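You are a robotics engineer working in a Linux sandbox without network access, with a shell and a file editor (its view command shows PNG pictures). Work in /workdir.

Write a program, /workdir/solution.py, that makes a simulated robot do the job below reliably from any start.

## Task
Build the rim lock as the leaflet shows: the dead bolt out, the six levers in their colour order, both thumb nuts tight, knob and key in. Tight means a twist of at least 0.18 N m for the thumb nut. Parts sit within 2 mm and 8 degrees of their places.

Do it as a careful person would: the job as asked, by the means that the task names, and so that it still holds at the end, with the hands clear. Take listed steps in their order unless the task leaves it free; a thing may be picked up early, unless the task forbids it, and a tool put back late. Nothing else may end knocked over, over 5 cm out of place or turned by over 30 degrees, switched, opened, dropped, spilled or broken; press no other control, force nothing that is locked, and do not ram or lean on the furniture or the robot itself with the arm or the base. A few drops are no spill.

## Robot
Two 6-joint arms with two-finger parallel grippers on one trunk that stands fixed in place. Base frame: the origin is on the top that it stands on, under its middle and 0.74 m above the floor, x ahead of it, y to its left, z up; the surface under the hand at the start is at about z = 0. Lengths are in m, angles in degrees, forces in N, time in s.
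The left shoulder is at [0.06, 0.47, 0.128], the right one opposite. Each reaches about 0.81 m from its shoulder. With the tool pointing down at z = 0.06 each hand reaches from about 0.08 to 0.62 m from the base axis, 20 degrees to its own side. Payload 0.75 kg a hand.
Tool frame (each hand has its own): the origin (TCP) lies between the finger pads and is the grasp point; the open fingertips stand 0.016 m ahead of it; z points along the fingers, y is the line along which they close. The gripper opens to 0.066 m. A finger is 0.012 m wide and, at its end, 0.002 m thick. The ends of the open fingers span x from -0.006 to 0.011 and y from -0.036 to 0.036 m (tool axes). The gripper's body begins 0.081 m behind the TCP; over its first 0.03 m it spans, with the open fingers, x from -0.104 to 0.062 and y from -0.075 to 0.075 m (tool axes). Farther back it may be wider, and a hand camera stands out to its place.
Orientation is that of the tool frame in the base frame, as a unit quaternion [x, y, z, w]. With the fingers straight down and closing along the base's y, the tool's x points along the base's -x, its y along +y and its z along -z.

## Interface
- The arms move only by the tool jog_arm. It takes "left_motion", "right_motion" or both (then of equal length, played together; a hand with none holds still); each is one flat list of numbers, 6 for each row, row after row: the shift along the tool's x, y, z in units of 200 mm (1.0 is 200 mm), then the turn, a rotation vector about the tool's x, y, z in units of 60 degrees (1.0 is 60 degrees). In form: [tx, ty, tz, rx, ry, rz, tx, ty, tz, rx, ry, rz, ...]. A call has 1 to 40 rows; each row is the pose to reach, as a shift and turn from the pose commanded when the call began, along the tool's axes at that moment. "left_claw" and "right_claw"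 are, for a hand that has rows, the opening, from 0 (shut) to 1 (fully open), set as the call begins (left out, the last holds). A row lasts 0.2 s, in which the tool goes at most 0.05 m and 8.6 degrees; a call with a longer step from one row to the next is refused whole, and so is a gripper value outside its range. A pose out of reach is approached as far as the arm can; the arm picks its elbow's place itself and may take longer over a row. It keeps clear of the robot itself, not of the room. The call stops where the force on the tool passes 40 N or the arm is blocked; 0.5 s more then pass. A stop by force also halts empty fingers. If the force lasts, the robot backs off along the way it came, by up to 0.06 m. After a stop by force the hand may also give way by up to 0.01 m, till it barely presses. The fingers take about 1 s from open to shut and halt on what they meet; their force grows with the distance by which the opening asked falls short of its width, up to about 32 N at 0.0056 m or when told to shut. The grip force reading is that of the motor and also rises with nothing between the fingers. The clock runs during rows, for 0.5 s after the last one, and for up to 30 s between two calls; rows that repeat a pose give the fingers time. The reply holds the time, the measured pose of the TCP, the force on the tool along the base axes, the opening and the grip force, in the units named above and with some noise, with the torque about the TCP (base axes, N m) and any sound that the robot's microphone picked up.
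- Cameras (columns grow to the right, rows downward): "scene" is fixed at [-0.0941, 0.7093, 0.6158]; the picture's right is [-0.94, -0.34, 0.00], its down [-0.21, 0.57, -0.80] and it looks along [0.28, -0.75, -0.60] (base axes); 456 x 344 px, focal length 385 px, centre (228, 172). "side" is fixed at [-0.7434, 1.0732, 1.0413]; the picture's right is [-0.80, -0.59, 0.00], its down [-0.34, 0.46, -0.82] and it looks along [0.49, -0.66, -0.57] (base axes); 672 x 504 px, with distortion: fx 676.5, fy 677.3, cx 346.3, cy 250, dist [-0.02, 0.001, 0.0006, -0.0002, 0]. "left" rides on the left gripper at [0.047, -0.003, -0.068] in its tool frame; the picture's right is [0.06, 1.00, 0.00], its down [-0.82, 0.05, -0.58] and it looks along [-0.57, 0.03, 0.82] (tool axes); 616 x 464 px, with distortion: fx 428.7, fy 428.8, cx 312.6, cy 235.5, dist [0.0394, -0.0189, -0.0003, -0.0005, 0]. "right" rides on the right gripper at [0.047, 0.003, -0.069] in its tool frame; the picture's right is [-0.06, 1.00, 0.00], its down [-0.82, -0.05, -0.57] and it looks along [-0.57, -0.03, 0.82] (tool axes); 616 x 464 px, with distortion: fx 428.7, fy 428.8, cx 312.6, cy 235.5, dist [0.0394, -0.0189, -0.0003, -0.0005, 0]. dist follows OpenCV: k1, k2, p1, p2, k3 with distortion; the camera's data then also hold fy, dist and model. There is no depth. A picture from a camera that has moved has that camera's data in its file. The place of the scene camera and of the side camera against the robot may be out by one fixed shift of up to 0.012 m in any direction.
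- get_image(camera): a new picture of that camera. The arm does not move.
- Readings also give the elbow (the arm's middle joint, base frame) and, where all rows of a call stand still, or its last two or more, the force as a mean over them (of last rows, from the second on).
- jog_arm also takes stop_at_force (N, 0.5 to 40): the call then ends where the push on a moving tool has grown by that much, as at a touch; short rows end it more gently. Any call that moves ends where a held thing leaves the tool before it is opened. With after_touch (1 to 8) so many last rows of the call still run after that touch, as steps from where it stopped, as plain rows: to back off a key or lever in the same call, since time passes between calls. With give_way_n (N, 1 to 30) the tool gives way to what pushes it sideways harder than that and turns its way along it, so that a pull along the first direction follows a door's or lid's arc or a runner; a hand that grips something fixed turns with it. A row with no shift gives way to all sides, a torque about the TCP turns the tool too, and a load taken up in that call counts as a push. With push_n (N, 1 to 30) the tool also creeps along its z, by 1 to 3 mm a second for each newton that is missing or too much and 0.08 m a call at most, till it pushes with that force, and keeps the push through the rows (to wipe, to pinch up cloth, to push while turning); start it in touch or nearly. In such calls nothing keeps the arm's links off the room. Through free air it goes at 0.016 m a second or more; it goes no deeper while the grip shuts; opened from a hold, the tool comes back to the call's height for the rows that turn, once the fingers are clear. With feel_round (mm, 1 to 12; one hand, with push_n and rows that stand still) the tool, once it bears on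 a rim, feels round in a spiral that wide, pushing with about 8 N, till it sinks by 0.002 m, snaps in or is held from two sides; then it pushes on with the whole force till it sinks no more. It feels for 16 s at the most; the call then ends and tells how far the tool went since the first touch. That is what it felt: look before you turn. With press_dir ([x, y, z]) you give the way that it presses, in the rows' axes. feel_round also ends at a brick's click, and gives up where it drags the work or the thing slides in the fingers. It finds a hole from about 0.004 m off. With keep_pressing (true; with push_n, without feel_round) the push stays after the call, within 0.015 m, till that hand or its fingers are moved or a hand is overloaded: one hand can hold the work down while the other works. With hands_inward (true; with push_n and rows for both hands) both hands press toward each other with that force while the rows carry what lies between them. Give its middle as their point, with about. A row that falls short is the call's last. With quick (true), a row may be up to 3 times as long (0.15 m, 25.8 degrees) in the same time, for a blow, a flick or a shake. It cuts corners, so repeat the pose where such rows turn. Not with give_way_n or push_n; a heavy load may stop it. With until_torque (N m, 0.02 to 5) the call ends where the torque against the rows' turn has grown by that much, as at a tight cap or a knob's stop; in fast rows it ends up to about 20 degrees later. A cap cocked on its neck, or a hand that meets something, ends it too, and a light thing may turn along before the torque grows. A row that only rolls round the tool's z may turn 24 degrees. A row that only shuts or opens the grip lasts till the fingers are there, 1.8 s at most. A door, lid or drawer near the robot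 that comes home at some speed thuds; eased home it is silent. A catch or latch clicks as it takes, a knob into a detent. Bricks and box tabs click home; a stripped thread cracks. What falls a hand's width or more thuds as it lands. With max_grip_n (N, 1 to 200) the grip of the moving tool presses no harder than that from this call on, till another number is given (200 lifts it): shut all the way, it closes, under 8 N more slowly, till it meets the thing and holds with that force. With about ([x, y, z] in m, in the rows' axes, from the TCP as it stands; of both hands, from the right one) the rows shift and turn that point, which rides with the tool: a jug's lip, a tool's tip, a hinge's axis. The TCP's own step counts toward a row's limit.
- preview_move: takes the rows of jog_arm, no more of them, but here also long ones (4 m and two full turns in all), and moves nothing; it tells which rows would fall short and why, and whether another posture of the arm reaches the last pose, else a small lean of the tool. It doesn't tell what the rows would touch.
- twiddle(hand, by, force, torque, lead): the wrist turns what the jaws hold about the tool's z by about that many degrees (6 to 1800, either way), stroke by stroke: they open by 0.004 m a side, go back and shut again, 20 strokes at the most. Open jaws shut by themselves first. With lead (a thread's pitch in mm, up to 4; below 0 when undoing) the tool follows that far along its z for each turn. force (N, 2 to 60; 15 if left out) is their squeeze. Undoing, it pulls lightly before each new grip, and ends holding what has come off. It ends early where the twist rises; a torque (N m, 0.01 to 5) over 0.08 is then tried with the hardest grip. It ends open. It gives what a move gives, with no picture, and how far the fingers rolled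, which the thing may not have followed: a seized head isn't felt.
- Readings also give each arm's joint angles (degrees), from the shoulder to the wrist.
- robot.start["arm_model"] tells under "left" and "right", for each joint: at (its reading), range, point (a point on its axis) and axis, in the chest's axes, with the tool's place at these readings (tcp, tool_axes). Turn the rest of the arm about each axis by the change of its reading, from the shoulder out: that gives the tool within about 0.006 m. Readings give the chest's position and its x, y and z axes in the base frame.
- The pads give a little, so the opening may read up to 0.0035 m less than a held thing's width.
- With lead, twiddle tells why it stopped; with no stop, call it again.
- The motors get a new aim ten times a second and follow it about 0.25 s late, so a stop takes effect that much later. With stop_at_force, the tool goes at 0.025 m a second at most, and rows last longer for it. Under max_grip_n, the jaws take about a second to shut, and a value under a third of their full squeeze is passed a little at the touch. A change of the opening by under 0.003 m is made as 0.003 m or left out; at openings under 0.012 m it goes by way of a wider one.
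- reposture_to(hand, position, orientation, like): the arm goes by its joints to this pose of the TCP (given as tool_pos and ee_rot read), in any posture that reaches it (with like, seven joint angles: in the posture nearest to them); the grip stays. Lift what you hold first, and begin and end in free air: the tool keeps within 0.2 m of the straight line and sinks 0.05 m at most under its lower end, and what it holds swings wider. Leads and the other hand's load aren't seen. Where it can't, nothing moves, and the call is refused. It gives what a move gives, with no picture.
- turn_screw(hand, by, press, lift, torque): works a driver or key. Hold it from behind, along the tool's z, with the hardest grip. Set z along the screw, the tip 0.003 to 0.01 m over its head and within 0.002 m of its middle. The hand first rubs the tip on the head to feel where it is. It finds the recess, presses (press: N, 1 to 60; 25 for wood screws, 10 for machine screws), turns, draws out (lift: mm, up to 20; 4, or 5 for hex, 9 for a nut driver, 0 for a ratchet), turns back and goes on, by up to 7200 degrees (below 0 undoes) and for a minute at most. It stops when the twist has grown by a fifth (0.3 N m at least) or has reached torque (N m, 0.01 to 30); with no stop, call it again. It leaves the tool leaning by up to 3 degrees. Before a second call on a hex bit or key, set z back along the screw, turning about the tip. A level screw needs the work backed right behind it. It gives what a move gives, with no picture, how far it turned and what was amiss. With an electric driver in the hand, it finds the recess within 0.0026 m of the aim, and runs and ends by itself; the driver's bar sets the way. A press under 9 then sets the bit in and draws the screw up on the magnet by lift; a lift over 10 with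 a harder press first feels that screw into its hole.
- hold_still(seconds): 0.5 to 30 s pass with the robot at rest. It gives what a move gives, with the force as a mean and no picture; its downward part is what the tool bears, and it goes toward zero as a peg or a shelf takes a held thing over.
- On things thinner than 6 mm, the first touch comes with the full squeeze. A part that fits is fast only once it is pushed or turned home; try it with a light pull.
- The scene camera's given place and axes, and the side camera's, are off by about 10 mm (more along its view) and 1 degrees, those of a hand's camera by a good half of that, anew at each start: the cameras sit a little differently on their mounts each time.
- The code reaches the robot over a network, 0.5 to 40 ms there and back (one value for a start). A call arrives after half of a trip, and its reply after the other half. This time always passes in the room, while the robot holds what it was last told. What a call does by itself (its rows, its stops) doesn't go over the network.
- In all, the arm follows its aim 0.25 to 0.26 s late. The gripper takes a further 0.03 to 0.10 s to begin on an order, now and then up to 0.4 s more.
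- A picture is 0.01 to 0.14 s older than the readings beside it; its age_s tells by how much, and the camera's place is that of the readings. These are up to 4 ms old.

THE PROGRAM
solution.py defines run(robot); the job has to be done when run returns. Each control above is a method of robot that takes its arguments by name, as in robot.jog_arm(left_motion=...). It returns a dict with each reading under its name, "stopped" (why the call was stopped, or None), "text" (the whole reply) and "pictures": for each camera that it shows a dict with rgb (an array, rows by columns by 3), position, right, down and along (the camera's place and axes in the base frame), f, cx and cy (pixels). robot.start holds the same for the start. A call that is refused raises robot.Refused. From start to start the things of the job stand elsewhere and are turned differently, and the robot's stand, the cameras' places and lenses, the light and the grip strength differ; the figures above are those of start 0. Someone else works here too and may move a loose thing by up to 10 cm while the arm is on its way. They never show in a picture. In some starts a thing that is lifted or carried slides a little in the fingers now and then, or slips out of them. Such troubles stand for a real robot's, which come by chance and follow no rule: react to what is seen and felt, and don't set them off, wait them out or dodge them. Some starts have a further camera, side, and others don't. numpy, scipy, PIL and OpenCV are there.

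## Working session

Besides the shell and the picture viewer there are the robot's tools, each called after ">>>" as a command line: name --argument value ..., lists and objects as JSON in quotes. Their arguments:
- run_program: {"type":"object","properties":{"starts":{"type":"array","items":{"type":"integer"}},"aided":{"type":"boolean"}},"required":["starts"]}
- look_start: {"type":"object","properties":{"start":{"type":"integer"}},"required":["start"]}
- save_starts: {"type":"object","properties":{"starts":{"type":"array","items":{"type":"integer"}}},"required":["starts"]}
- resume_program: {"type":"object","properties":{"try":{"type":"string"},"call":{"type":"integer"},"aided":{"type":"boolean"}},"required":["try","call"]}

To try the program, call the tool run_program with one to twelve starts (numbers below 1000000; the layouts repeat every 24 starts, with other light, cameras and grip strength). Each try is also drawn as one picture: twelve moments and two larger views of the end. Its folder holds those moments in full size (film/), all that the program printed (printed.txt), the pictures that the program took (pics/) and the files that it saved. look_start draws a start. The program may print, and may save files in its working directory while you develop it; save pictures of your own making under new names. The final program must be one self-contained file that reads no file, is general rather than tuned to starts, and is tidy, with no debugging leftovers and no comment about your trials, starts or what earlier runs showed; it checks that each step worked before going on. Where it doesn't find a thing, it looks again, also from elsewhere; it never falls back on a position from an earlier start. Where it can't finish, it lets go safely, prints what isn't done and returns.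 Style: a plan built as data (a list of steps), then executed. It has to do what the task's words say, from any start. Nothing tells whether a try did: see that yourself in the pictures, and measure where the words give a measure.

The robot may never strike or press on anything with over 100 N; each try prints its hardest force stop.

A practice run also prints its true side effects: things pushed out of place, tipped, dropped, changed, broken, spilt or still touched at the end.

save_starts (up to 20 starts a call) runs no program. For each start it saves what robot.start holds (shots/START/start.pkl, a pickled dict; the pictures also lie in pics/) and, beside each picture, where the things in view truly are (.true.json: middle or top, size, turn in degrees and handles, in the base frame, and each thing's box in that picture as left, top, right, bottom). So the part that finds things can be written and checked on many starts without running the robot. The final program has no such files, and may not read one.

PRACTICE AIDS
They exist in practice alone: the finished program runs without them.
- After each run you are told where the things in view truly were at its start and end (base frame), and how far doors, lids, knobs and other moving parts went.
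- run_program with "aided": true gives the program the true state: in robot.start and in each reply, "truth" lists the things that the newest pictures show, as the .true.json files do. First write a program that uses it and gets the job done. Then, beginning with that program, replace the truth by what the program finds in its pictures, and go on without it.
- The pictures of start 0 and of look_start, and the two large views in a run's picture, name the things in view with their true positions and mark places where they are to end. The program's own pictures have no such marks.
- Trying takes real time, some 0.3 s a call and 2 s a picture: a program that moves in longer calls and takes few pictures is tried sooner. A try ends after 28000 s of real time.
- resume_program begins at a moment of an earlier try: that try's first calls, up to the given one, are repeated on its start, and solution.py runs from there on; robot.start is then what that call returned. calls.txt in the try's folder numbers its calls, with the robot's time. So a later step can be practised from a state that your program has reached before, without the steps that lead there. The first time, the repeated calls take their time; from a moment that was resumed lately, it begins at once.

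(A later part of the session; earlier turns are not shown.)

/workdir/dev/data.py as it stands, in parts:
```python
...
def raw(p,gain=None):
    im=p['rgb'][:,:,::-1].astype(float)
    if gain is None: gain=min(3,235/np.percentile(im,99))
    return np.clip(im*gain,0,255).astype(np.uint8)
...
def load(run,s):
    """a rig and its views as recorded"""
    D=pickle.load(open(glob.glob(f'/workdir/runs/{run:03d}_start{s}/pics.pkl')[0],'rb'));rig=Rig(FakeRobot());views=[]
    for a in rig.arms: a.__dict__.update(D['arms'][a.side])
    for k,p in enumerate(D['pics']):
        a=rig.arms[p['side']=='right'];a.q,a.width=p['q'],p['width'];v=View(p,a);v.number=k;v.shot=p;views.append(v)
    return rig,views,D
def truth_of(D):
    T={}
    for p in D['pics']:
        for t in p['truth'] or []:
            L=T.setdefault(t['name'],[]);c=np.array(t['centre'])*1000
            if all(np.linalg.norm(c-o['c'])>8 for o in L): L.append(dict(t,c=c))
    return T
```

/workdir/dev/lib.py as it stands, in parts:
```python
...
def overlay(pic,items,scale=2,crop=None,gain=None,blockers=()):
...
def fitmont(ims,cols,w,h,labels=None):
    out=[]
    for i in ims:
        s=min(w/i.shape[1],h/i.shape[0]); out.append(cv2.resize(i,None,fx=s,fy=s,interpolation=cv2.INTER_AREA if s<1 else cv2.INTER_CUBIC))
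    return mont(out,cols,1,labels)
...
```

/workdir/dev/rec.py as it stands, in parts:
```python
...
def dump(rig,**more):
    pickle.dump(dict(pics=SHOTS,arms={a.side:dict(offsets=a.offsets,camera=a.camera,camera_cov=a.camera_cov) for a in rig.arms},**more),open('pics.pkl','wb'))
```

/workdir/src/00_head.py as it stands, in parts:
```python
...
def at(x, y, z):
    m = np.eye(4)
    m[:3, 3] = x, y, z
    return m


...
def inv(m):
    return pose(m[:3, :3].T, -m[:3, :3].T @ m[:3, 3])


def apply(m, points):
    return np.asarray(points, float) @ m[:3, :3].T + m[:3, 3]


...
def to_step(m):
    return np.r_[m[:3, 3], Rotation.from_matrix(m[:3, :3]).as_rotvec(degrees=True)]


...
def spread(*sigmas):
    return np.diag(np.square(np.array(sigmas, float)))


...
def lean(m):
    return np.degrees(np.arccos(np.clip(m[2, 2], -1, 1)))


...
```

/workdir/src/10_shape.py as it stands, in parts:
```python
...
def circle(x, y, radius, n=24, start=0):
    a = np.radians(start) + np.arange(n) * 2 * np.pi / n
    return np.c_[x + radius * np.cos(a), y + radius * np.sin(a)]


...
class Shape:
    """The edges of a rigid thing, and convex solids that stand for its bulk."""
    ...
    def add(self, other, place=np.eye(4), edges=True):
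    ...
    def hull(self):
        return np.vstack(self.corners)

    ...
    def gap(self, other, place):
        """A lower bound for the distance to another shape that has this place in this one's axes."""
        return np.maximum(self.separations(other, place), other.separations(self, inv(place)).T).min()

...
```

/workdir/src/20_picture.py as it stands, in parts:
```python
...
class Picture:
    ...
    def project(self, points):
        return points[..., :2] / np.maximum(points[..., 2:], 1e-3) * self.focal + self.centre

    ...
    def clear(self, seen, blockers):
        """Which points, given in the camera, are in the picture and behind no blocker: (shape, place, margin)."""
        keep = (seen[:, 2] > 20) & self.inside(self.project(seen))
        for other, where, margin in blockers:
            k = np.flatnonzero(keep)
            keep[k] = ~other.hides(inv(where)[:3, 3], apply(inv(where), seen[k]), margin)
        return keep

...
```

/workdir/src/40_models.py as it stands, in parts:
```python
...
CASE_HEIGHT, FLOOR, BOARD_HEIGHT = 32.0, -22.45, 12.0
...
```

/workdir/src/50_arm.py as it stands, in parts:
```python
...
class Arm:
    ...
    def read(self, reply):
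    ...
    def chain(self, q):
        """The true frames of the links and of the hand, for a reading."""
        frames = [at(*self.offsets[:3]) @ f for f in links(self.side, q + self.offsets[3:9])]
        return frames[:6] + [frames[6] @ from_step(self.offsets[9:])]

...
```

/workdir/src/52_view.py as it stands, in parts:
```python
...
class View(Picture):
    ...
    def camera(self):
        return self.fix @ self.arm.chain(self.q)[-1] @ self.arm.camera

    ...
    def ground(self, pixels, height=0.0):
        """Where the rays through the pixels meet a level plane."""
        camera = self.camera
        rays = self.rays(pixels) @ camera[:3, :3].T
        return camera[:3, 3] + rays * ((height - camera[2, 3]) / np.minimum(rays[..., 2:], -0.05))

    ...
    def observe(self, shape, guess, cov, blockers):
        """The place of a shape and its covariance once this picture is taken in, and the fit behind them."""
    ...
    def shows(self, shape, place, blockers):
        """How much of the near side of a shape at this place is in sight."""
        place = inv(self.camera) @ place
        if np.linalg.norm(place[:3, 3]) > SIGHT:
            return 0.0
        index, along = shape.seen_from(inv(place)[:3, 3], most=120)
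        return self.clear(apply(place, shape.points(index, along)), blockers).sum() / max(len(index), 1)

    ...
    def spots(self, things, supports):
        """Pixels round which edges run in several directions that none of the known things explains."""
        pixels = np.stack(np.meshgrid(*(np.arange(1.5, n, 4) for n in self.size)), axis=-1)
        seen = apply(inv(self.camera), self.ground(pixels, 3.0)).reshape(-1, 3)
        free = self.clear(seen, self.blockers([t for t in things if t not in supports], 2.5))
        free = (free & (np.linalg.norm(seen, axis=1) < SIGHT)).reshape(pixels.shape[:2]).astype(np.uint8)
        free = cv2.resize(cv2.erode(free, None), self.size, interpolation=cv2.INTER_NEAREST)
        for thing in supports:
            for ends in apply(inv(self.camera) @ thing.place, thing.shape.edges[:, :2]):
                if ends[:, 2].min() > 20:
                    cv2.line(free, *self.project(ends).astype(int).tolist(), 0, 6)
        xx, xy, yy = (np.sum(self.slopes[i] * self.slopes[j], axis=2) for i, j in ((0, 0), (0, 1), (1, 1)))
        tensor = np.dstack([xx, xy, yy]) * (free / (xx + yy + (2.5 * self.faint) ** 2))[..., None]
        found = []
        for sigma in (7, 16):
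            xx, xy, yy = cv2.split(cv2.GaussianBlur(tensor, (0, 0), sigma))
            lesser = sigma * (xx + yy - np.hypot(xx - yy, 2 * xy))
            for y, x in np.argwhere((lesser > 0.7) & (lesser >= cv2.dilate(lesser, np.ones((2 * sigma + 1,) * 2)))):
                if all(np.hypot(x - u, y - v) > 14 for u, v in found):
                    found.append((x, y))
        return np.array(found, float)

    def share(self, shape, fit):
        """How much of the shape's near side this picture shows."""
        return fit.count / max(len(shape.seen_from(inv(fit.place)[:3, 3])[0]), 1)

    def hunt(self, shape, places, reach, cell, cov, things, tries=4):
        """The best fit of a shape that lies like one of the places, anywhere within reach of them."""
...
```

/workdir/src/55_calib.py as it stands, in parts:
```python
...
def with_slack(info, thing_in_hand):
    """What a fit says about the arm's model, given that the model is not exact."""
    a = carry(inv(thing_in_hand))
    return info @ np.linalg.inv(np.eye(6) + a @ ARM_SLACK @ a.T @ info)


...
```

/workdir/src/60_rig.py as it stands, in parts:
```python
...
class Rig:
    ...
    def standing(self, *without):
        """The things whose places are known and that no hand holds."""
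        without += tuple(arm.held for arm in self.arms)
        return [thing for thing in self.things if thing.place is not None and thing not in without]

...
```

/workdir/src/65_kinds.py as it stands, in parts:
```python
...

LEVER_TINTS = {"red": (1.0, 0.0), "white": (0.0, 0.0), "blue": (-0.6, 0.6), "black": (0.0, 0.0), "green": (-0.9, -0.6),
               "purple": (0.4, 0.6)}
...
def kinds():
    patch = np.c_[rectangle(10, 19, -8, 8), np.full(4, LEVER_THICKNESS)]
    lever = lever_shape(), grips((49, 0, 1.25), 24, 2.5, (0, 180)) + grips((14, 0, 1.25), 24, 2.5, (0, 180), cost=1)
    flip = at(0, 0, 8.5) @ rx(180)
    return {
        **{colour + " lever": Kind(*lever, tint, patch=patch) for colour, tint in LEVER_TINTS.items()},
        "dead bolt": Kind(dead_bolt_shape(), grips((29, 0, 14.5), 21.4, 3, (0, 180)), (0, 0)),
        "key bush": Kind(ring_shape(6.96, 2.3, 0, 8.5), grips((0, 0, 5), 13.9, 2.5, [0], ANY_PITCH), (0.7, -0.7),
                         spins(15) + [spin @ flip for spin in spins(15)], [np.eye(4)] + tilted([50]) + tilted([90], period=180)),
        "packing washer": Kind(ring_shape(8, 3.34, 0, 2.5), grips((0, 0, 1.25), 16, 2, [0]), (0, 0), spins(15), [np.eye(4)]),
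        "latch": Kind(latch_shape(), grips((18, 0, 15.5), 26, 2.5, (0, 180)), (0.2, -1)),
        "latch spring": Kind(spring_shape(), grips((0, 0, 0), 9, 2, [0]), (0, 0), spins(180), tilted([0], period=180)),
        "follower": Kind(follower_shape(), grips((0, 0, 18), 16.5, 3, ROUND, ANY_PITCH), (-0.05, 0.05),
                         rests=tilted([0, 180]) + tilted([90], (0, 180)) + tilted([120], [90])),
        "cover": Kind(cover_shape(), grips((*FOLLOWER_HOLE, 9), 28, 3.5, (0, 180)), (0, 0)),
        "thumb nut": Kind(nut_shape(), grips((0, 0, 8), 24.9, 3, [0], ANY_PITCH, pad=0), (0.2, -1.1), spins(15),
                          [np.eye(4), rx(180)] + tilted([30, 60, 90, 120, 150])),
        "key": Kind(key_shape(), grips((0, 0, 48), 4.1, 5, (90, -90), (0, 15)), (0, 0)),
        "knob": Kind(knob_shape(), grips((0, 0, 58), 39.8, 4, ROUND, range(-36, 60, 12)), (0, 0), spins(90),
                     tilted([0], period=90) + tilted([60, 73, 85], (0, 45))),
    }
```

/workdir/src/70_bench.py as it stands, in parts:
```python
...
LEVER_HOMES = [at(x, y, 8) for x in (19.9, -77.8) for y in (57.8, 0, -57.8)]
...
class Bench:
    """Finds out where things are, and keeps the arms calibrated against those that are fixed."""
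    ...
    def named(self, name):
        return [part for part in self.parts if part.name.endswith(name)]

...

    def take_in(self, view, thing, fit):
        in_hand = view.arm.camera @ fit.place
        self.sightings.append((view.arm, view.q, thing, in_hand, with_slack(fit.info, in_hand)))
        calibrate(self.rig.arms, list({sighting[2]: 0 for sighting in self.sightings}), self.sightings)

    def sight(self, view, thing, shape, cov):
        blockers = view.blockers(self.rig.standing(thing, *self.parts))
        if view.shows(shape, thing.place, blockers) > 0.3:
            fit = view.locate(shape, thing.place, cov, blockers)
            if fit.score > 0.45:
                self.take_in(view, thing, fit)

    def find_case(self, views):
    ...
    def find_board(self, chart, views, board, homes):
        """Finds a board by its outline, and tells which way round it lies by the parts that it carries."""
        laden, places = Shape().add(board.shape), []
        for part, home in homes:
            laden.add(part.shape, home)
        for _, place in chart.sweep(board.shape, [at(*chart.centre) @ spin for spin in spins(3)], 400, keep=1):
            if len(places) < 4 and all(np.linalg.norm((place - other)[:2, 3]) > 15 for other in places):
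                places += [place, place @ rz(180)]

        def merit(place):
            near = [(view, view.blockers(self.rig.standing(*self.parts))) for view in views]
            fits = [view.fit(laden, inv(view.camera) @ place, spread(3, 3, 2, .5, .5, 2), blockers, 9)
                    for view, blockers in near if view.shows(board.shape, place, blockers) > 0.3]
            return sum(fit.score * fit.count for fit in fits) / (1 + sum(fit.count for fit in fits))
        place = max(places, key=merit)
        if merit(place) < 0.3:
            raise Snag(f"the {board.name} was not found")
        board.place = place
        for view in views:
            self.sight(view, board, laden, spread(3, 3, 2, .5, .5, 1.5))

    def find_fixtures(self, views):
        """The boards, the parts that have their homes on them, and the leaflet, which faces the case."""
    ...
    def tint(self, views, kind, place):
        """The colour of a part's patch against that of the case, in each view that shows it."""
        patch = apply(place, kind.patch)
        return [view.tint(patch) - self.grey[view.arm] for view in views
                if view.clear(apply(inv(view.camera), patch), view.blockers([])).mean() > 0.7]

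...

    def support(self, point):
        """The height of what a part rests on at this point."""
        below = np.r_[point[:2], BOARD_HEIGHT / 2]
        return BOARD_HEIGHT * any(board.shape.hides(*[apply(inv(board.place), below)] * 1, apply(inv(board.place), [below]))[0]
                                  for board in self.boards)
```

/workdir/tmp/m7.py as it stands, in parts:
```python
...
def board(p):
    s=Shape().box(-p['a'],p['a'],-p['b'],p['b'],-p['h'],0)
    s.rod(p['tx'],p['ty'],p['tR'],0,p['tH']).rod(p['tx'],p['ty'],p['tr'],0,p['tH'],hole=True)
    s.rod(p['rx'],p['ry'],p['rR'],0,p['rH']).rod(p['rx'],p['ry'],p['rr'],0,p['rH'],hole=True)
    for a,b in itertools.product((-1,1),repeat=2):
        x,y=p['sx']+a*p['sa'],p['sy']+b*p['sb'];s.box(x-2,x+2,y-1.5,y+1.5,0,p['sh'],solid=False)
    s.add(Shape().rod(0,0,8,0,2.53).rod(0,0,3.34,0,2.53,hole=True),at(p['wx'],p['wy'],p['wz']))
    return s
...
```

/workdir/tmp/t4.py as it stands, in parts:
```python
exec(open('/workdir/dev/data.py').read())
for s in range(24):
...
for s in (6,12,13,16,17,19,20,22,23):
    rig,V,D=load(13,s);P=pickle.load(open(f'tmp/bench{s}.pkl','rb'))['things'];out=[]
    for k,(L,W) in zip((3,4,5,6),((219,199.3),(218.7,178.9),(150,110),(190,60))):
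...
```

```bash
cd /workdir; python - <<'E'
p='src/70_bench.py';s=open(p).read()
s=s.replace('''    def take_in(self, view, thing, fit):
        in_hand = view.arm.camera @ fit.place
        self.sightings.append((view.arm, view.q, thing, in_hand, with_slack(fit.info, in_hand)))
''','''    def take_in(self, view, thing, fit, weight=1.0):
        in_hand = view.arm.camera @ fit.place
        self.sightings.append((view.arm, view.q, thing, in_hand, weight * with_slack(fit.info, in_hand)))
''')
s=s.replace("def sight(self, view, thing, shape, cov):","def sight(self, view, thing, shape, cov, weight=1.0):").replace('''            if fit.score > 0.45:
                self.take_in(view, thing, fit)''','''            if fit.score > 0.45:
                self.take_in(view, thing, fit, weight)''')
s=s.replace('''        laden, places = Shape().add(board.shape), []
        for part, home in homes:
            laden.add(part.shape, home)
''','''        load, places = Shape(), []
        for part, home in homes:
            load.add(part.shape, home)
        laden = Shape().add(board.shape).add(load)
''')
s=s.replace('''            self.sight(view, board, laden, spread(3, 3, 2, .5, .5, 1.5))
''','''            # a board's edges are blunt, and say less than the parts on it
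            self.sight(view, board, board.shape, spread(3, 3, 1, .3, .3, 1.5), weight=0.01)
            if homes:
                self.sight(view, board, load, spread(3, 3, 2, .5, .5, 1.5), weight=0.5)
''')
old=s[s.index("    def support"):]
s=s.replace(old,'''    def support(self, point):
        """The height of what a part rests on at this point."""
        inside = [np.abs(apply(inv(board.place), point)[:2]) < board.shape.hull[:, :2].max(axis=0) for board in self.boards]
        return BOARD_HEIGHT * np.all(inside, axis=1).any()

    def likeness(self, views, kind, place):
        """How well the colour at a place fits a kind, from 0 to 1."""
        misses = [(tint - kind.tint) / (0.15, 0.3, 0.9) for tint in self.tint(views, kind, place)]
        return max([1 / (1 + 0.1 * (miss @ miss) ** 2) for miss in misses], default=0.5)

    def guess(self, view, pixel, kind, known):
        """The best way for a kind to lie at a spot in a view, as (merit, place)."""
        places = []
        for rest in kind.rests:
            middle = apply(rest, kind.patch).mean(axis=0)
            height = middle[2] - apply(rest, kind.shape.hull)[:, 2].min()
            point = view.ground(pixel, height + self.support(view.ground(pixel, height + BOARD_HEIGHT)))
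            places.append(at(*(point - middle)) @ rest)
        cell = np.linalg.norm(point - view.camera[:3, 3]) / view.focal[0] * 1.3
        fit = view.hunt(kind.shape, places, 8 + 0.35 * kind.size, max(cell, kind.size / 70), spread(3, 3, 3, 8, 8, 8), known)
        place = view.camera @ fit.place
        return fit.score * min(1, view.share(kind.shape, fit) / 0.6) * self.likeness([view], kind, place), place

    def confirm(self, views, kind, place, known):
        """Refines a guess in all views that show it: (merit, place, cov)."""
        cov, sights = spread(5, 5, 5, 8, 8, 8), [(view, view.blockers(known)) for view in views]
        sights = [(view, blockers) for view, blockers in sights if view.shows(kind.shape, place, blockers) > 0.5]
        for _ in range(2):
            scores, cov = [], cov + spread(1, 1, 1, 3, 3, 3)
            for view, blockers in sights:
                *belief, fit = view.observe(kind.shape, place, cov + spread(.5, .5, .5, .2, .2, .2), blockers)
                scores.append(fit.score)
                if fit.score > 0.35:
                    place, cov = belief
        low = apply(place, kind.shape.hull)[:, 2].min()
        grounded = 1 / (1 + (max(-low, low - BOARD_HEIGHT, 0) / 8) ** 4)
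        return (sum(scores) + 0.1) / (len(scores) + 0.3) * grounded * self.likeness(views, kind, place), place, cov

    def search(self, parts, views):
        """Finds these parts among the spots that nothing known explains."""
        known, guesses, found = self.rig.standing(*parts), [], []
        for view in views:
            for pixel, kind in itertools.product(view.spots(known, self.boards), {part.kind: 0 for part in parts}):
                guesses.append((*self.guess(view, pixel, kind, known), kind, view))
        for merit, place, kind, view in sorted(guesses, key=lambda guess: -guess[0]):
            if merit > 0.3:
                found.append((*self.confirm(sorted(views, key=lambda other: other is not view), kind, place, known), kind))
        self.debug = guesses, found
        for part in parts:
            part.place = None
        for merit, place, cov, kind in sorted(found, key=lambda match: -match[0]):
            wanted = [part for part in parts if part.kind is kind and part.place is None]
            taken = any(part.shape.gap(kind.shape, inv(part.place) @ place) < -2 for part in parts if part.place is not None)
            if merit > 0.4 and wanted and not taken:
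                wanted[0].place, wanted[0].cov = place, cov
''')
open(p,'w').write(s)
p='src/65_kinds.py';s=open(p).read()
old=s[s.index("LEVER_TINTS"):s.index("ROUND =")]
s=s.replace(old,'''LEVER_TINTS = {"red": (0.95, -0.1, -0.35), "white": (0.05, -0.05, 0.55), "blue": (-0.35, 0.55, 0),
               "black": (0.05, 0, -0.5), "green": (-0.75, -0.5, 0.15), "purple": (0.45, 0.55, -0.15)}
''').replace("(0, 0))","(0, 0, 0))").replace("(0.7, -0.7)","(0.7, -0.6, -0.3)").replace("(0.2, -1))","(0.2, -1, 0))").replace("(-0.05, 0.05)","(-0.05, 0.05, 0)").replace("(0.2, -1.1)","(0.2, -1, 0)").replace("60, 12)), (0, 0), ","60, 12)), (0, 0, -1), ").replace("(0, 0), spins","(0, 0, 0), spins")
open(p,'w').write(s)
E
cat > tmp/t2.py <<'E'
exec(open('/workdir/dev/data.py').read())
import time
NAMES=['dead bolt']+[c+' lever' for c in LEVER_TINTS]+['key bush','packing washer','latch','latch spring','follower','cover','thumb nut','thumb nut','key','knob']
for s in (6,12,13,16,17,19,20,22,23):
    rig,V,D=load(13,s);n=[v.arm.side for v in V].index('right');S=V[:9]+V[n:n+9];t=time.time()
    for a in rig.arms: a.offsets=a.offsets*0
    B=Bench(rig,NAMES);B.find_case(S);t1=time.time()-t;B.find_fixtures(S);t2=time.time()-t
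    for v in V:
        if v not in S: B.sight(v,B.case,B.case.shape,spread(3,3,3,1,1,1))
    out=[]
    for th in [B.case]+B.boards[:3]:
        res=np.array([to_step(inv(t.place)@a.chain(q)[-1]@ih) for a,q,t,ih,i in B.sightings if t is th and i[0,0]>.15]);out.append(np.median(res,0)[2].round(1));out.append(np.median(abs(res),0)[:3].round(1))
    print(s,round(t2,1),len(B.sightings),*out,''.join(p.name[:3] for h in LEVER_HOMES for p in B.named('lever') if np.linalg.norm((p.place-B.boards[1].place@h)[:3,3])<5))
    pickle.dump(dict(things={i:t.place for i,t in enumerate(rig.things)},off=[a.offsets for a in rig.arms],grey=[B.grey[a] for a in rig.arms]),open(f'tmp/bench{s}.pkl','wb'))
E
python tmp/t2.py
cat >> dev/data.py <<'E'
NAMES=['dead bolt']+[c+' lever' for c in LEVER_TINTS]+['key bush','packing washer','latch','latch spring','follower','cover','thumb nut','thumb nut','key','knob']
TRUE={'thumb nut':'thumb nut','key bush':'key bush','follower':'knob follower','knob':'door knob'}
def bench13(s):
    rig,V,D=load(13,s);n=[v.arm.side for v in V].index('right');S=V[:9]+V[n:n+9];B=Bench(rig,NAMES);P=pickle.load(open(f'/workdir/tmp/bench{s}.pkl','rb'))
    for i,t in enumerate(rig.things): t.place=P['things'][i]
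    for a,o,g in zip(rig.arms,P['off'],P['grey']): a.offsets=o;B.grey[a]=g
    return B,S,V,D
E
cat > tmp/t5.py <<'E'
exec(open('/workdir/dev/data.py').read())
import time
B,S,V,D=bench13(20);ims=[]
for v in S:
    t=time.time();sp=v.spots(B.rig.standing(),B.boards);im=raw(v.shot)
    for u in sp: cv2.circle(im,tuple(u.astype(int).tolist()),14,(0,0,255),2)
    ims.append(im);print(len(sp),round(time.time()-t,2),end='; ')
cv2.imwrite('tmp/a.png',fitmont(ims,5,380,285))
E
python tmp/t5.py
```

```text
6 9.8 58 0.2 [0.1 0.1 0.3] -0.3 [0.4 0.2 0.3] -0.4 [0.7 0.3 0.6] -1.7 [0.3 0.4 1.7] bluredgrepurblawhi
12 9.3 55 0.1 [0.2 0.2 0.2] -0.9 [0.5 0.3 0.9] -0.3 [0.5 0.3 0.4] -0.2 [0.4 0.2 0.3] bluredgrepurblawhi
13 9.8 55 0.2 [0.1 0.2 0.2] -0.5 [0.5 0.5 0.5] 0.1 [0.5 0.2 0.3] -1.4 [0.4 0.4 1.4] bluredgrepurblawhi
16 9.2 53 0.1 [0.1 0.2 0.3] -1.2 [0.4 0.1 1.2] -0.9 [1.1 0.4 0.9] -0.3 [0.1 0.1 0.3] bluredgrepurblawhi
17 8.4 55 0.1 [0.1 0.1 0.2] -0.4 [0.1 0.3 0.4] 0.4 [0.5 0.4 0.4] -1.8 [0.4 0.2 1.8] bluredgrepurblawhi
19 8.4 56 0.2 [0.3 0.3 0.4] -0.7 [1.3 0.1 0.7] 0.5 [0.9 0.5 0.9] -2.7 [0.8 0.3 2.7] bluredgrepurblawhi
20 9.9 59 0.2 [0.2 0.2 0.3] -0.5 [0.1 0.3 0.5] 0.2 [0.6 0.3 0.5] -1.9 [1.5 0.3 1.9] bluredgrepurblawhi
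22 8.6 50 0.0 [0.2 0.1 0.1] -0.4 [0.3 0.4 0.4] 0.0 [0.2 0.2 0.3] -0.8 [0.4 0.8 0.9] bluredgrepurblawhi
23 9.7 56 0.2 [0.3 0.4 0.4] 0.3 [1.3 0.2 0.5] -0.2 [0.6 0.4 0.7] -1.7 [1.  0.4 1.7] bluredgrepurblawhi
7 0.13; 7 0.11; 8 0.11; 0 0.09; 5 0.08; 5 0.1; 8 0.1; 15 0.1; 12 0.12; 7 0.11; 6 0.11; 6 0.11; 1 0.09; 10 0.08; 8 0.1; 7 0.1; 16 0.1; 18 0.1; 
```

View /workdir/tmp/a.png

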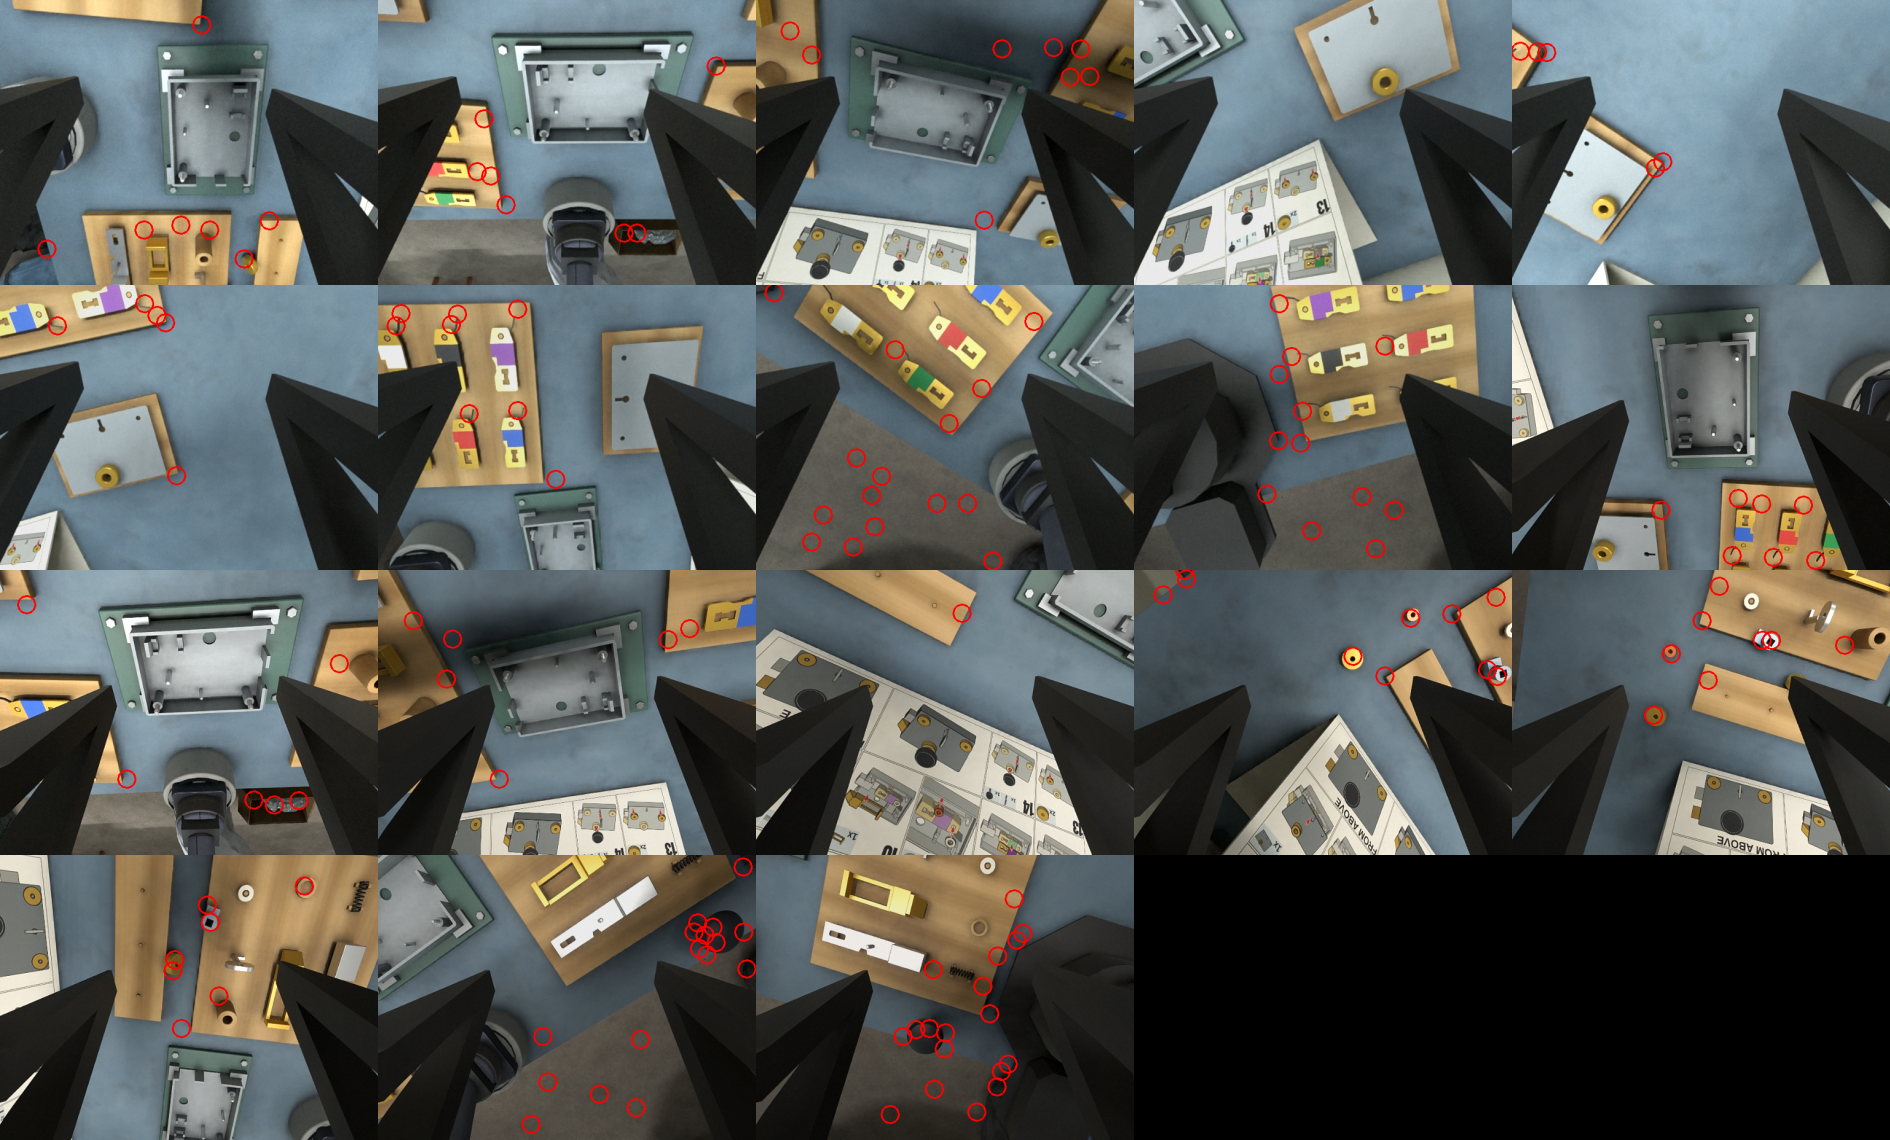

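```bash
cd /workdir; python - <<'E'
p='src/52_view.py';s=open(p).read()
old=s[s.index("        tensor = np.dstack"):s.index("    def share")]
new='''        tensor = np.dstack([xx, xy, yy]) * (free / (xx + yy + (BOLD * self.faint) ** 2))[..., None]
        found = []
        for sigma in (7, 18):
            xx, xy, yy = cv2.split(cv2.GaussianBlur(tensor, (0, 0), sigma))
            lesser = sigma * (xx + yy - np.hypot(xx - yy, 2 * xy))
            peaks = np.argwhere((lesser > 0.5) & (lesser >= cv2.dilate(lesser, np.ones((3 * sigma,) * 2))))
            found += [(lesser[y, x], np.array([x, y], float)) for y, x in peaks]
        found.sort(key=lambda spot: -spot[0])
        return [spot for k, spot in enumerate(found) if all(np.linalg.norm(spot[1] - other) > 18 for _, other in found[:k])]

'''
open(p,'w').write(s.replace(old,new))
E
cat > tmp/t5.py <<'E'
exec(open('/workdir/dev/data.py').read())
R={b:([],{}) for b in (4,7)}
for s in (6,12,13,16,17,19,20,22,23):
    B,S,V,D=bench13(s);T=truth_of(D);bias=apply(B.parts[0].place,[0,0,11])-T['dead bolt'][0]['c']
    for BOLD in R:
      for v in S:
        for st,u in v.spots(B.rig.standing(),B.boards):
            hit=None
            for n,k in TRUE.items():
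                for j,t in enumerate(T.get(k,[])):
                    c=t['c']+bias+[0,0,24*(n=='knob')];w=apply(inv(v.camera),c)
                    if np.linalg.norm(v.project(w)-u)*w[2]/428<(26 if n=='knob' else 14): hit=(n,s,j)
            if hit: R[BOLD][1].setdefault(hit,{}).setdefault(v.number,round(float(st),1))
            else: R[BOLD][0].append(st)
for b,(F,H) in R.items():
    F=np.array(F);print(b,[(t,round((F>t).sum()/9)) for t in(.5,.7,1,1.3,1.6)])
    for n in TRUE: print('  ',n,[sorted(h.values())[::-1][:2] for k,h in H.items() if k[0]==n])
E
python tmp/t5.py
```

```text
4 [(0.5, 59), (0.7, 32), (1, 20), (1.3, 15), (1.6, 11)]
   thumb nut [[2.8, 2.8], [4.0, 3.6], [4.7, 4.0], [2.8, 1.6], [3.9], [3.6, 3.1], [3.3, 3.1], [3.8, 3.3], [2.6, 2.3], [4.1, 2.8], [3.5, 3.3], [3.7, 2.4]]
   key bush [[2.9, 2.8], [2.4, 2.4], [3.7], [3.6, 3.4], [3.3, 3.2], [3.5], [3.9, 3.6], [3.1, 2.5], [2.9, 1.5]]
   follower [[3.5, 3.2], [3.7, 3.0], [4.1, 3.5], [3.1, 1.6], [3.2, 2.9], [3.4, 2.1], [4.8, 4.2], [5.0, 4.0], [4.4, 3.9]]
   knob [[3.1, 2.2], [2.7, 0.8], [3.8, 2.3], [3.9, 3.4], [3.4, 2.7], [3.6, 2.6], [3.1, 2.1], [2.6, 1.1], [2.5, 2.1]]
7 [(0.5, 18), (0.7, 12), (1, 8), (1.3, 5), (1.6, 3)]
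   thumb nut [[1.7, 1.7], [2.9, 2.3], [3.1, 2.4], [1.7, 0.8], [2.7], [2.3, 1.8], [2.0, 1.8], [2.5, 2.0], [1.4, 1.1], [2.9, 1.7], [2.4, 2.4], [2.6, 1.4]]
   key bush [[1.8, 1.7], [1.6, 1.4], [2.7], [2.7, 2.5], [2.2, 2.0], [2.4], [3.0, 2.6], [2.0, 1.6], [1.7, 1.0]]
   follower [[2.4, 2.1], [2.0, 1.8], [2.7, 2.6], [2.2], [1.8, 1.6], [2.2, 1.3], [3.5, 3.1], [3.5, 3.1], [3.0, 2.8]]
   knob [[1.6, 1.2], [1.4], [2.1, 1.3], [2.6, 2.1], [2.1, 1.3], [2.0, 1.4], [1.7, 1.1], [1.6, 0.6], [1.6, 1.1]]
```

```bash
cd /workdir; python - <<'E'
p='src/52_view.py';s=open(p).read()
s=s.replace("BOLD * self.faint","6 * self.faint").replace("lesser > 0.5","lesser > 0.7").replace('''"""Pixels round which edges run in several directions that none of the known things explains."""''','''"""Where edges that no known thing explains run in several directions, as (strength, pixel)."""''')
open(p,'w').write(s)
p='src/70_bench.py';s=open(p).read()
old=s[s.index("    def search"):]
new='''    def search(self, parts, views):
        """Finds these parts among the spots that nothing known explains; those that are not found lose their places."""
        known, matches = self.rig.standing(*parts), []
        spots = [(*spot, view) for view in views for spot in view.spots(known, self.boards)]
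        for _, pixel, view in sorted(spots, key=lambda spot: -spot[0])[:40]:
            sure = [part for part, merit in self.assign(parts, matches) if merit > 0.62]
            beyond = apply(inv(view.camera), view.ground(pixel[None]))
            if view.clear(beyond, view.blockers(sure, 8))[0]:
                for kind in {part.kind: 0 for part in parts if part not in sure}:
                    merit, place = self.guess(view, pixel, kind, known + sure)
                    if merit > 0.3:
                        ordered = sorted(views, key=lambda other: other is not view)
                        matches.append((*self.confirm(ordered, kind, place, known + sure), kind))
        return self.assign(parts, matches)

    @staticmethod
    def assign(parts, matches):
        """Gives the parts the best matches that do not overlap; tells which got one, as (part, merit)."""
        placed = []
        for part in parts:
            part.place = None
        for merit, place, cov, kind in sorted(matches, key=lambda match: -match[0]):
            wanted = [part for part in parts if part.kind is kind and part.place is None]
            free = all(part.shape.gap(kind.shape, inv(part.place) @ place) > -3 for part, _ in placed)
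            if merit > 0.4 and wanted and free:
                wanted[0].place, wanted[0].cov = place, cov
                placed.append((wanted[0], merit))
        return placed
'''
open(p,'w').write(s.replace(old,new))
E
cat > tmp/t6.py <<'E'
exec(open('/workdir/dev/data.py').read())
import time
ims=[];lab=[];_a=Bench.assign
def assign(parts,matches):
    global MM;MM=matches;return _a(parts,matches)
Bench.assign=staticmethod(assign)
for s in map(int,sys.argv[1:]):
    B,S,V,D=bench13(s);T=truth_of(D);bias=apply(B.parts[0].place,[0,0,11])-T['dead bolt'][0]['c'];t=time.time()
    loose=[p for p in B.parts if p.place is None];R=dict(B.search(loose,V));print(s,'t',round(time.time()-t),len(MM))
    for p in loose:
        if p not in R: print('   MISSING',p.name,[(t['c'],t['tilt']) for t in T.get(TRUE[p.name],[])]);continue
        H=apply(p.place,p.shape.hull);c=(H.min(0)+H.max(0))/2-bias;t=min(T.get(TRUE[p.name],[dict(c=c*0,tilt=-1)]),key=lambda t:np.linalg.norm(t['c']-c))
        other=max([m[0] for m in MM if m[3] is p.kind and all(np.linalg.norm((m[1]-o.place)[:3,3])>25 for o in R if o.kind is p.kind)],default=0)
        print('  ',p.name[-5:],f'{R[p]:.2f}/{other:.2f}',(c-t['c']).round(0),round(lean(p.place)),t['tilt'],round(H[:,2].min(),1),end=';')
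    print()
E
(python tmp/t6.py 6 12 13 16 17 > tmp/o1.txt 2>&1 &  python tmp/t6.py 19 20 22 23 > tmp/o2.txt 2>&1; wait); cat tmp/o1.txt tmp/o2.txt
```

```text
6 t 18 14
    bush 0.90/0.00 [ 1.  0. -2.] 2 0 -1.9;   lower 0.45/0.18 [ 2. -2. -0.] 79 90 -2.5;   b nut 0.80/0.00 [ 0.  0. -3.] 0 0 -1.7;   b nut 0.77/0.00 [ -18. -386.   -3.] 8 0 -3.7;   knob 0.63/0.28 [ 1.  0. -1.] 0 0 -0.7;
12 t 21 15
    bush 0.75/0.00 [ 1. -2. -2.] 83 90 -2.4;   lower 0.48/0.30 [ 0. -1. -1.] 90 90 -1.4;   b nut 0.87/0.00 [ 1. -0. -2.] 0 0 -1.4;   b nut 0.86/0.00 [63. 45. -2.] 1 0 -1.3;   MISSING knob [(array([ -25., -215.,   34.]), 0)]

13 t 10 5
    bush 0.76/0.00 [-2. -1. -4.] 3 0 -3.5;   lower 0.62/0.00 [ 0. -0. -0.] 1 0 -0.5;   b nut 0.74/0.00 [-6. 80. -4.] 2 180 -3.1;   b nut 0.73/0.00 [ 1. -2. -5.] 2 180 -4.3;   knob 0.67/0.00 [ 2. -1.  1.] 2 0 1.3;
16 t 9 8
    bush 0.82/0.00 [-1.  3. -2.] 4 0 -2.0;   lower 0.74/0.21 [-2. -0. -1.] 2 0 -1.7;   b nut 0.78/0.00 [-2. -0. -3.] 1 0 -1.9;   b nut 0.70/0.00 [-1. -0. -2.] 1 0 11.2;   knob 0.72/0.00 [ 3. -0. -0.] 0 0 -0.1;
17 t 10 11
    bush 0.88/0.00 [ 2.  1. -2.] 2 0 -1.1;   lower 0.46/0.30 [-1. -1. -1.] 81 90 -2.8;   b nut 0.82/0.00 [ 0.  0. -2.] 1 0 -1.0;   b nut 0.70/0.00 [ 103. -151.   -2.] 1 0 -1.1;   knob 0.68/0.00 [ 1.  0. -0.] 1 0 -0.2;
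19 t 14 8
   MISSING key bush [(array([ 158., -384.,    5.]), 0)]
   lower 0.45/0.23 [ 3.  1. -2.] 90 90 -2.2;   b nut 0.85/0.00 [ 1.  1. -3.] 1 0 -2.0;   b nut 0.85/0.00 [ 1. -0. -2.] 1 0 -1.7;   knob 0.63/0.00 [ 0. -0. -1.] 0 0 -0.9;
20 t 13 5
    bush 0.72/0.00 [-0.  0. -4.] 7 0 -4.1;   lower 0.78/0.00 [ 0. -1. -1.] 0 0 10.8;   b nut 0.84/0.00 [ 1. -1. -3.] 3 0 -2.4;   b nut 0.69/0.00 [-3. -1.  0.] 60 58 -0.7;   knob 0.65/0.00 [ 0.  0. -0.] 0 0 -0.1;
22 t 11 7
    bush 0.82/0.00 [-1.  2. -2.] 1 0 -1.7;   lower 0.66/0.00 [ 1.  0. -0.] 3 0 -0.7;   b nut 0.83/0.00 [-0.  1. -3.] 0 0 -1.8;   b nut 0.74/0.00 [-310.  107.   -2.] 1 0 -1.5;   knob 0.67/0.00 [ 0.  1. -0.] 1 0 -0.1;
23 t 14 7
    bush 0.61/0.00 [ 2. -2. -3.] 82 90 -3.9;   lower 0.75/0.00 [-0. -4. -2.] 1 0 -2.4;   b nut 0.83/0.00 [ 42. 129.  -3.] 0 0 -1.7;   b nut 0.83/0.00 [ 1. -1. -1.] 1 0 -0.7;   knob 0.68/0.00 [ 1. -1. -2.] 0 0 -1.3;
```

```bash
cd /workdir; cat > tmp/t7.py <<'E'
exec(open('/workdir/dev/data.py').read())
ims=[];lab=[]
for s,name,j in ((12,'knob',0),(19,'key bush',0),(13,'thumb nut',0),(19,'follower',0)):
    B,S,V,D=bench13(s);T=truth_of(D);bias=apply(B.parts[0].place,[0,0,11])-T['dead bolt'][0]['c'];c=T[TRUE[name]][j]['c']+bias+[0,0,24*(name=='knob')]
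    kind=B.named(name)[0].kind;known=B.rig.standing();k=0
    for v in V:
        w=apply(inv(v.camera),c)
        for st,u in v.spots(known,B.boards):
            if np.linalg.norm(v.project(w)-u)*w[2]/428<25 and k<4:
                m,P=B.guess(v,u,kind,known);c2=B.confirm([v]+[x for x in V if x is not v],kind,P,known);k+=1
                print(s,v.number,round(st,1),u,round(m,2),round(lean(P)),np.round(B.tint([v],kind,P),2),round(B.likeness([v],kind,P),2),round(c2[0],2),apply(c2[1],kind.shape.hull)[:,2].min().round(1))
                ims.append(overlay(v,[(kind.shape,inv(v.camera)@P)],4,'auto'));lab.append(f'{s}:{v.number}')
cv2.imwrite('tmp/a.png',fitmont(ims,6,250,250,lab))
E
python tmp/t7.py
```

```text
12 22 1.7 [190. 263.] 0.35 1 [] 0.5 0.33 -1.4
19 22 2.7 [475.  84.] 0.9 40 [[ 0.58 -0.47 -0.15]] 0.93 0.17 -1.0
19 23 1.7 [44. 53.] 0.03 58 [[ 0.23 -0.84  0.06]] 0.08 0.0 -13.5
19 23 1.7 [81. 80.] 0.03 57 [[ 0.23 -0.84  0.06]] 0.08 0.03 -3.0
19 23 1.3 [65. 71.] 0.03 57 [[ 0.23 -0.84  0.06]] 0.08 0.03 1.2
13 0 1.8 [417. 318.] 0.8 3 [[ 0.24 -0.82 -0.09]] 0.98 0.73 -4.3
13 2 1.0 [169. 304.] 0.38 4 [] 0.5 0.73 -4.4
13 9 0.8 [461. 282.] 0.27 7 [] 0.5 0.73 -4.4
13 10 1.8 [267. 332.] 0.81 2 [[ 0.24 -0.83 -0.06]] 0.98 0.73 -4.3
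19 21 1.5 [538.  93.] 0.58 90 [[-0.06  0.05 -0.36]] 1.0 0.45 -2.2
19 22 2.5 [313. 269.] 0.48 88 [[-0.07  0.05 -0.23]] 1.0 0.37 -5.8
19 22 0.8 [288. 282.] 0.48 87 [[-0.07  0.06 -0.24]] 1.0 0.4 -4.4
```

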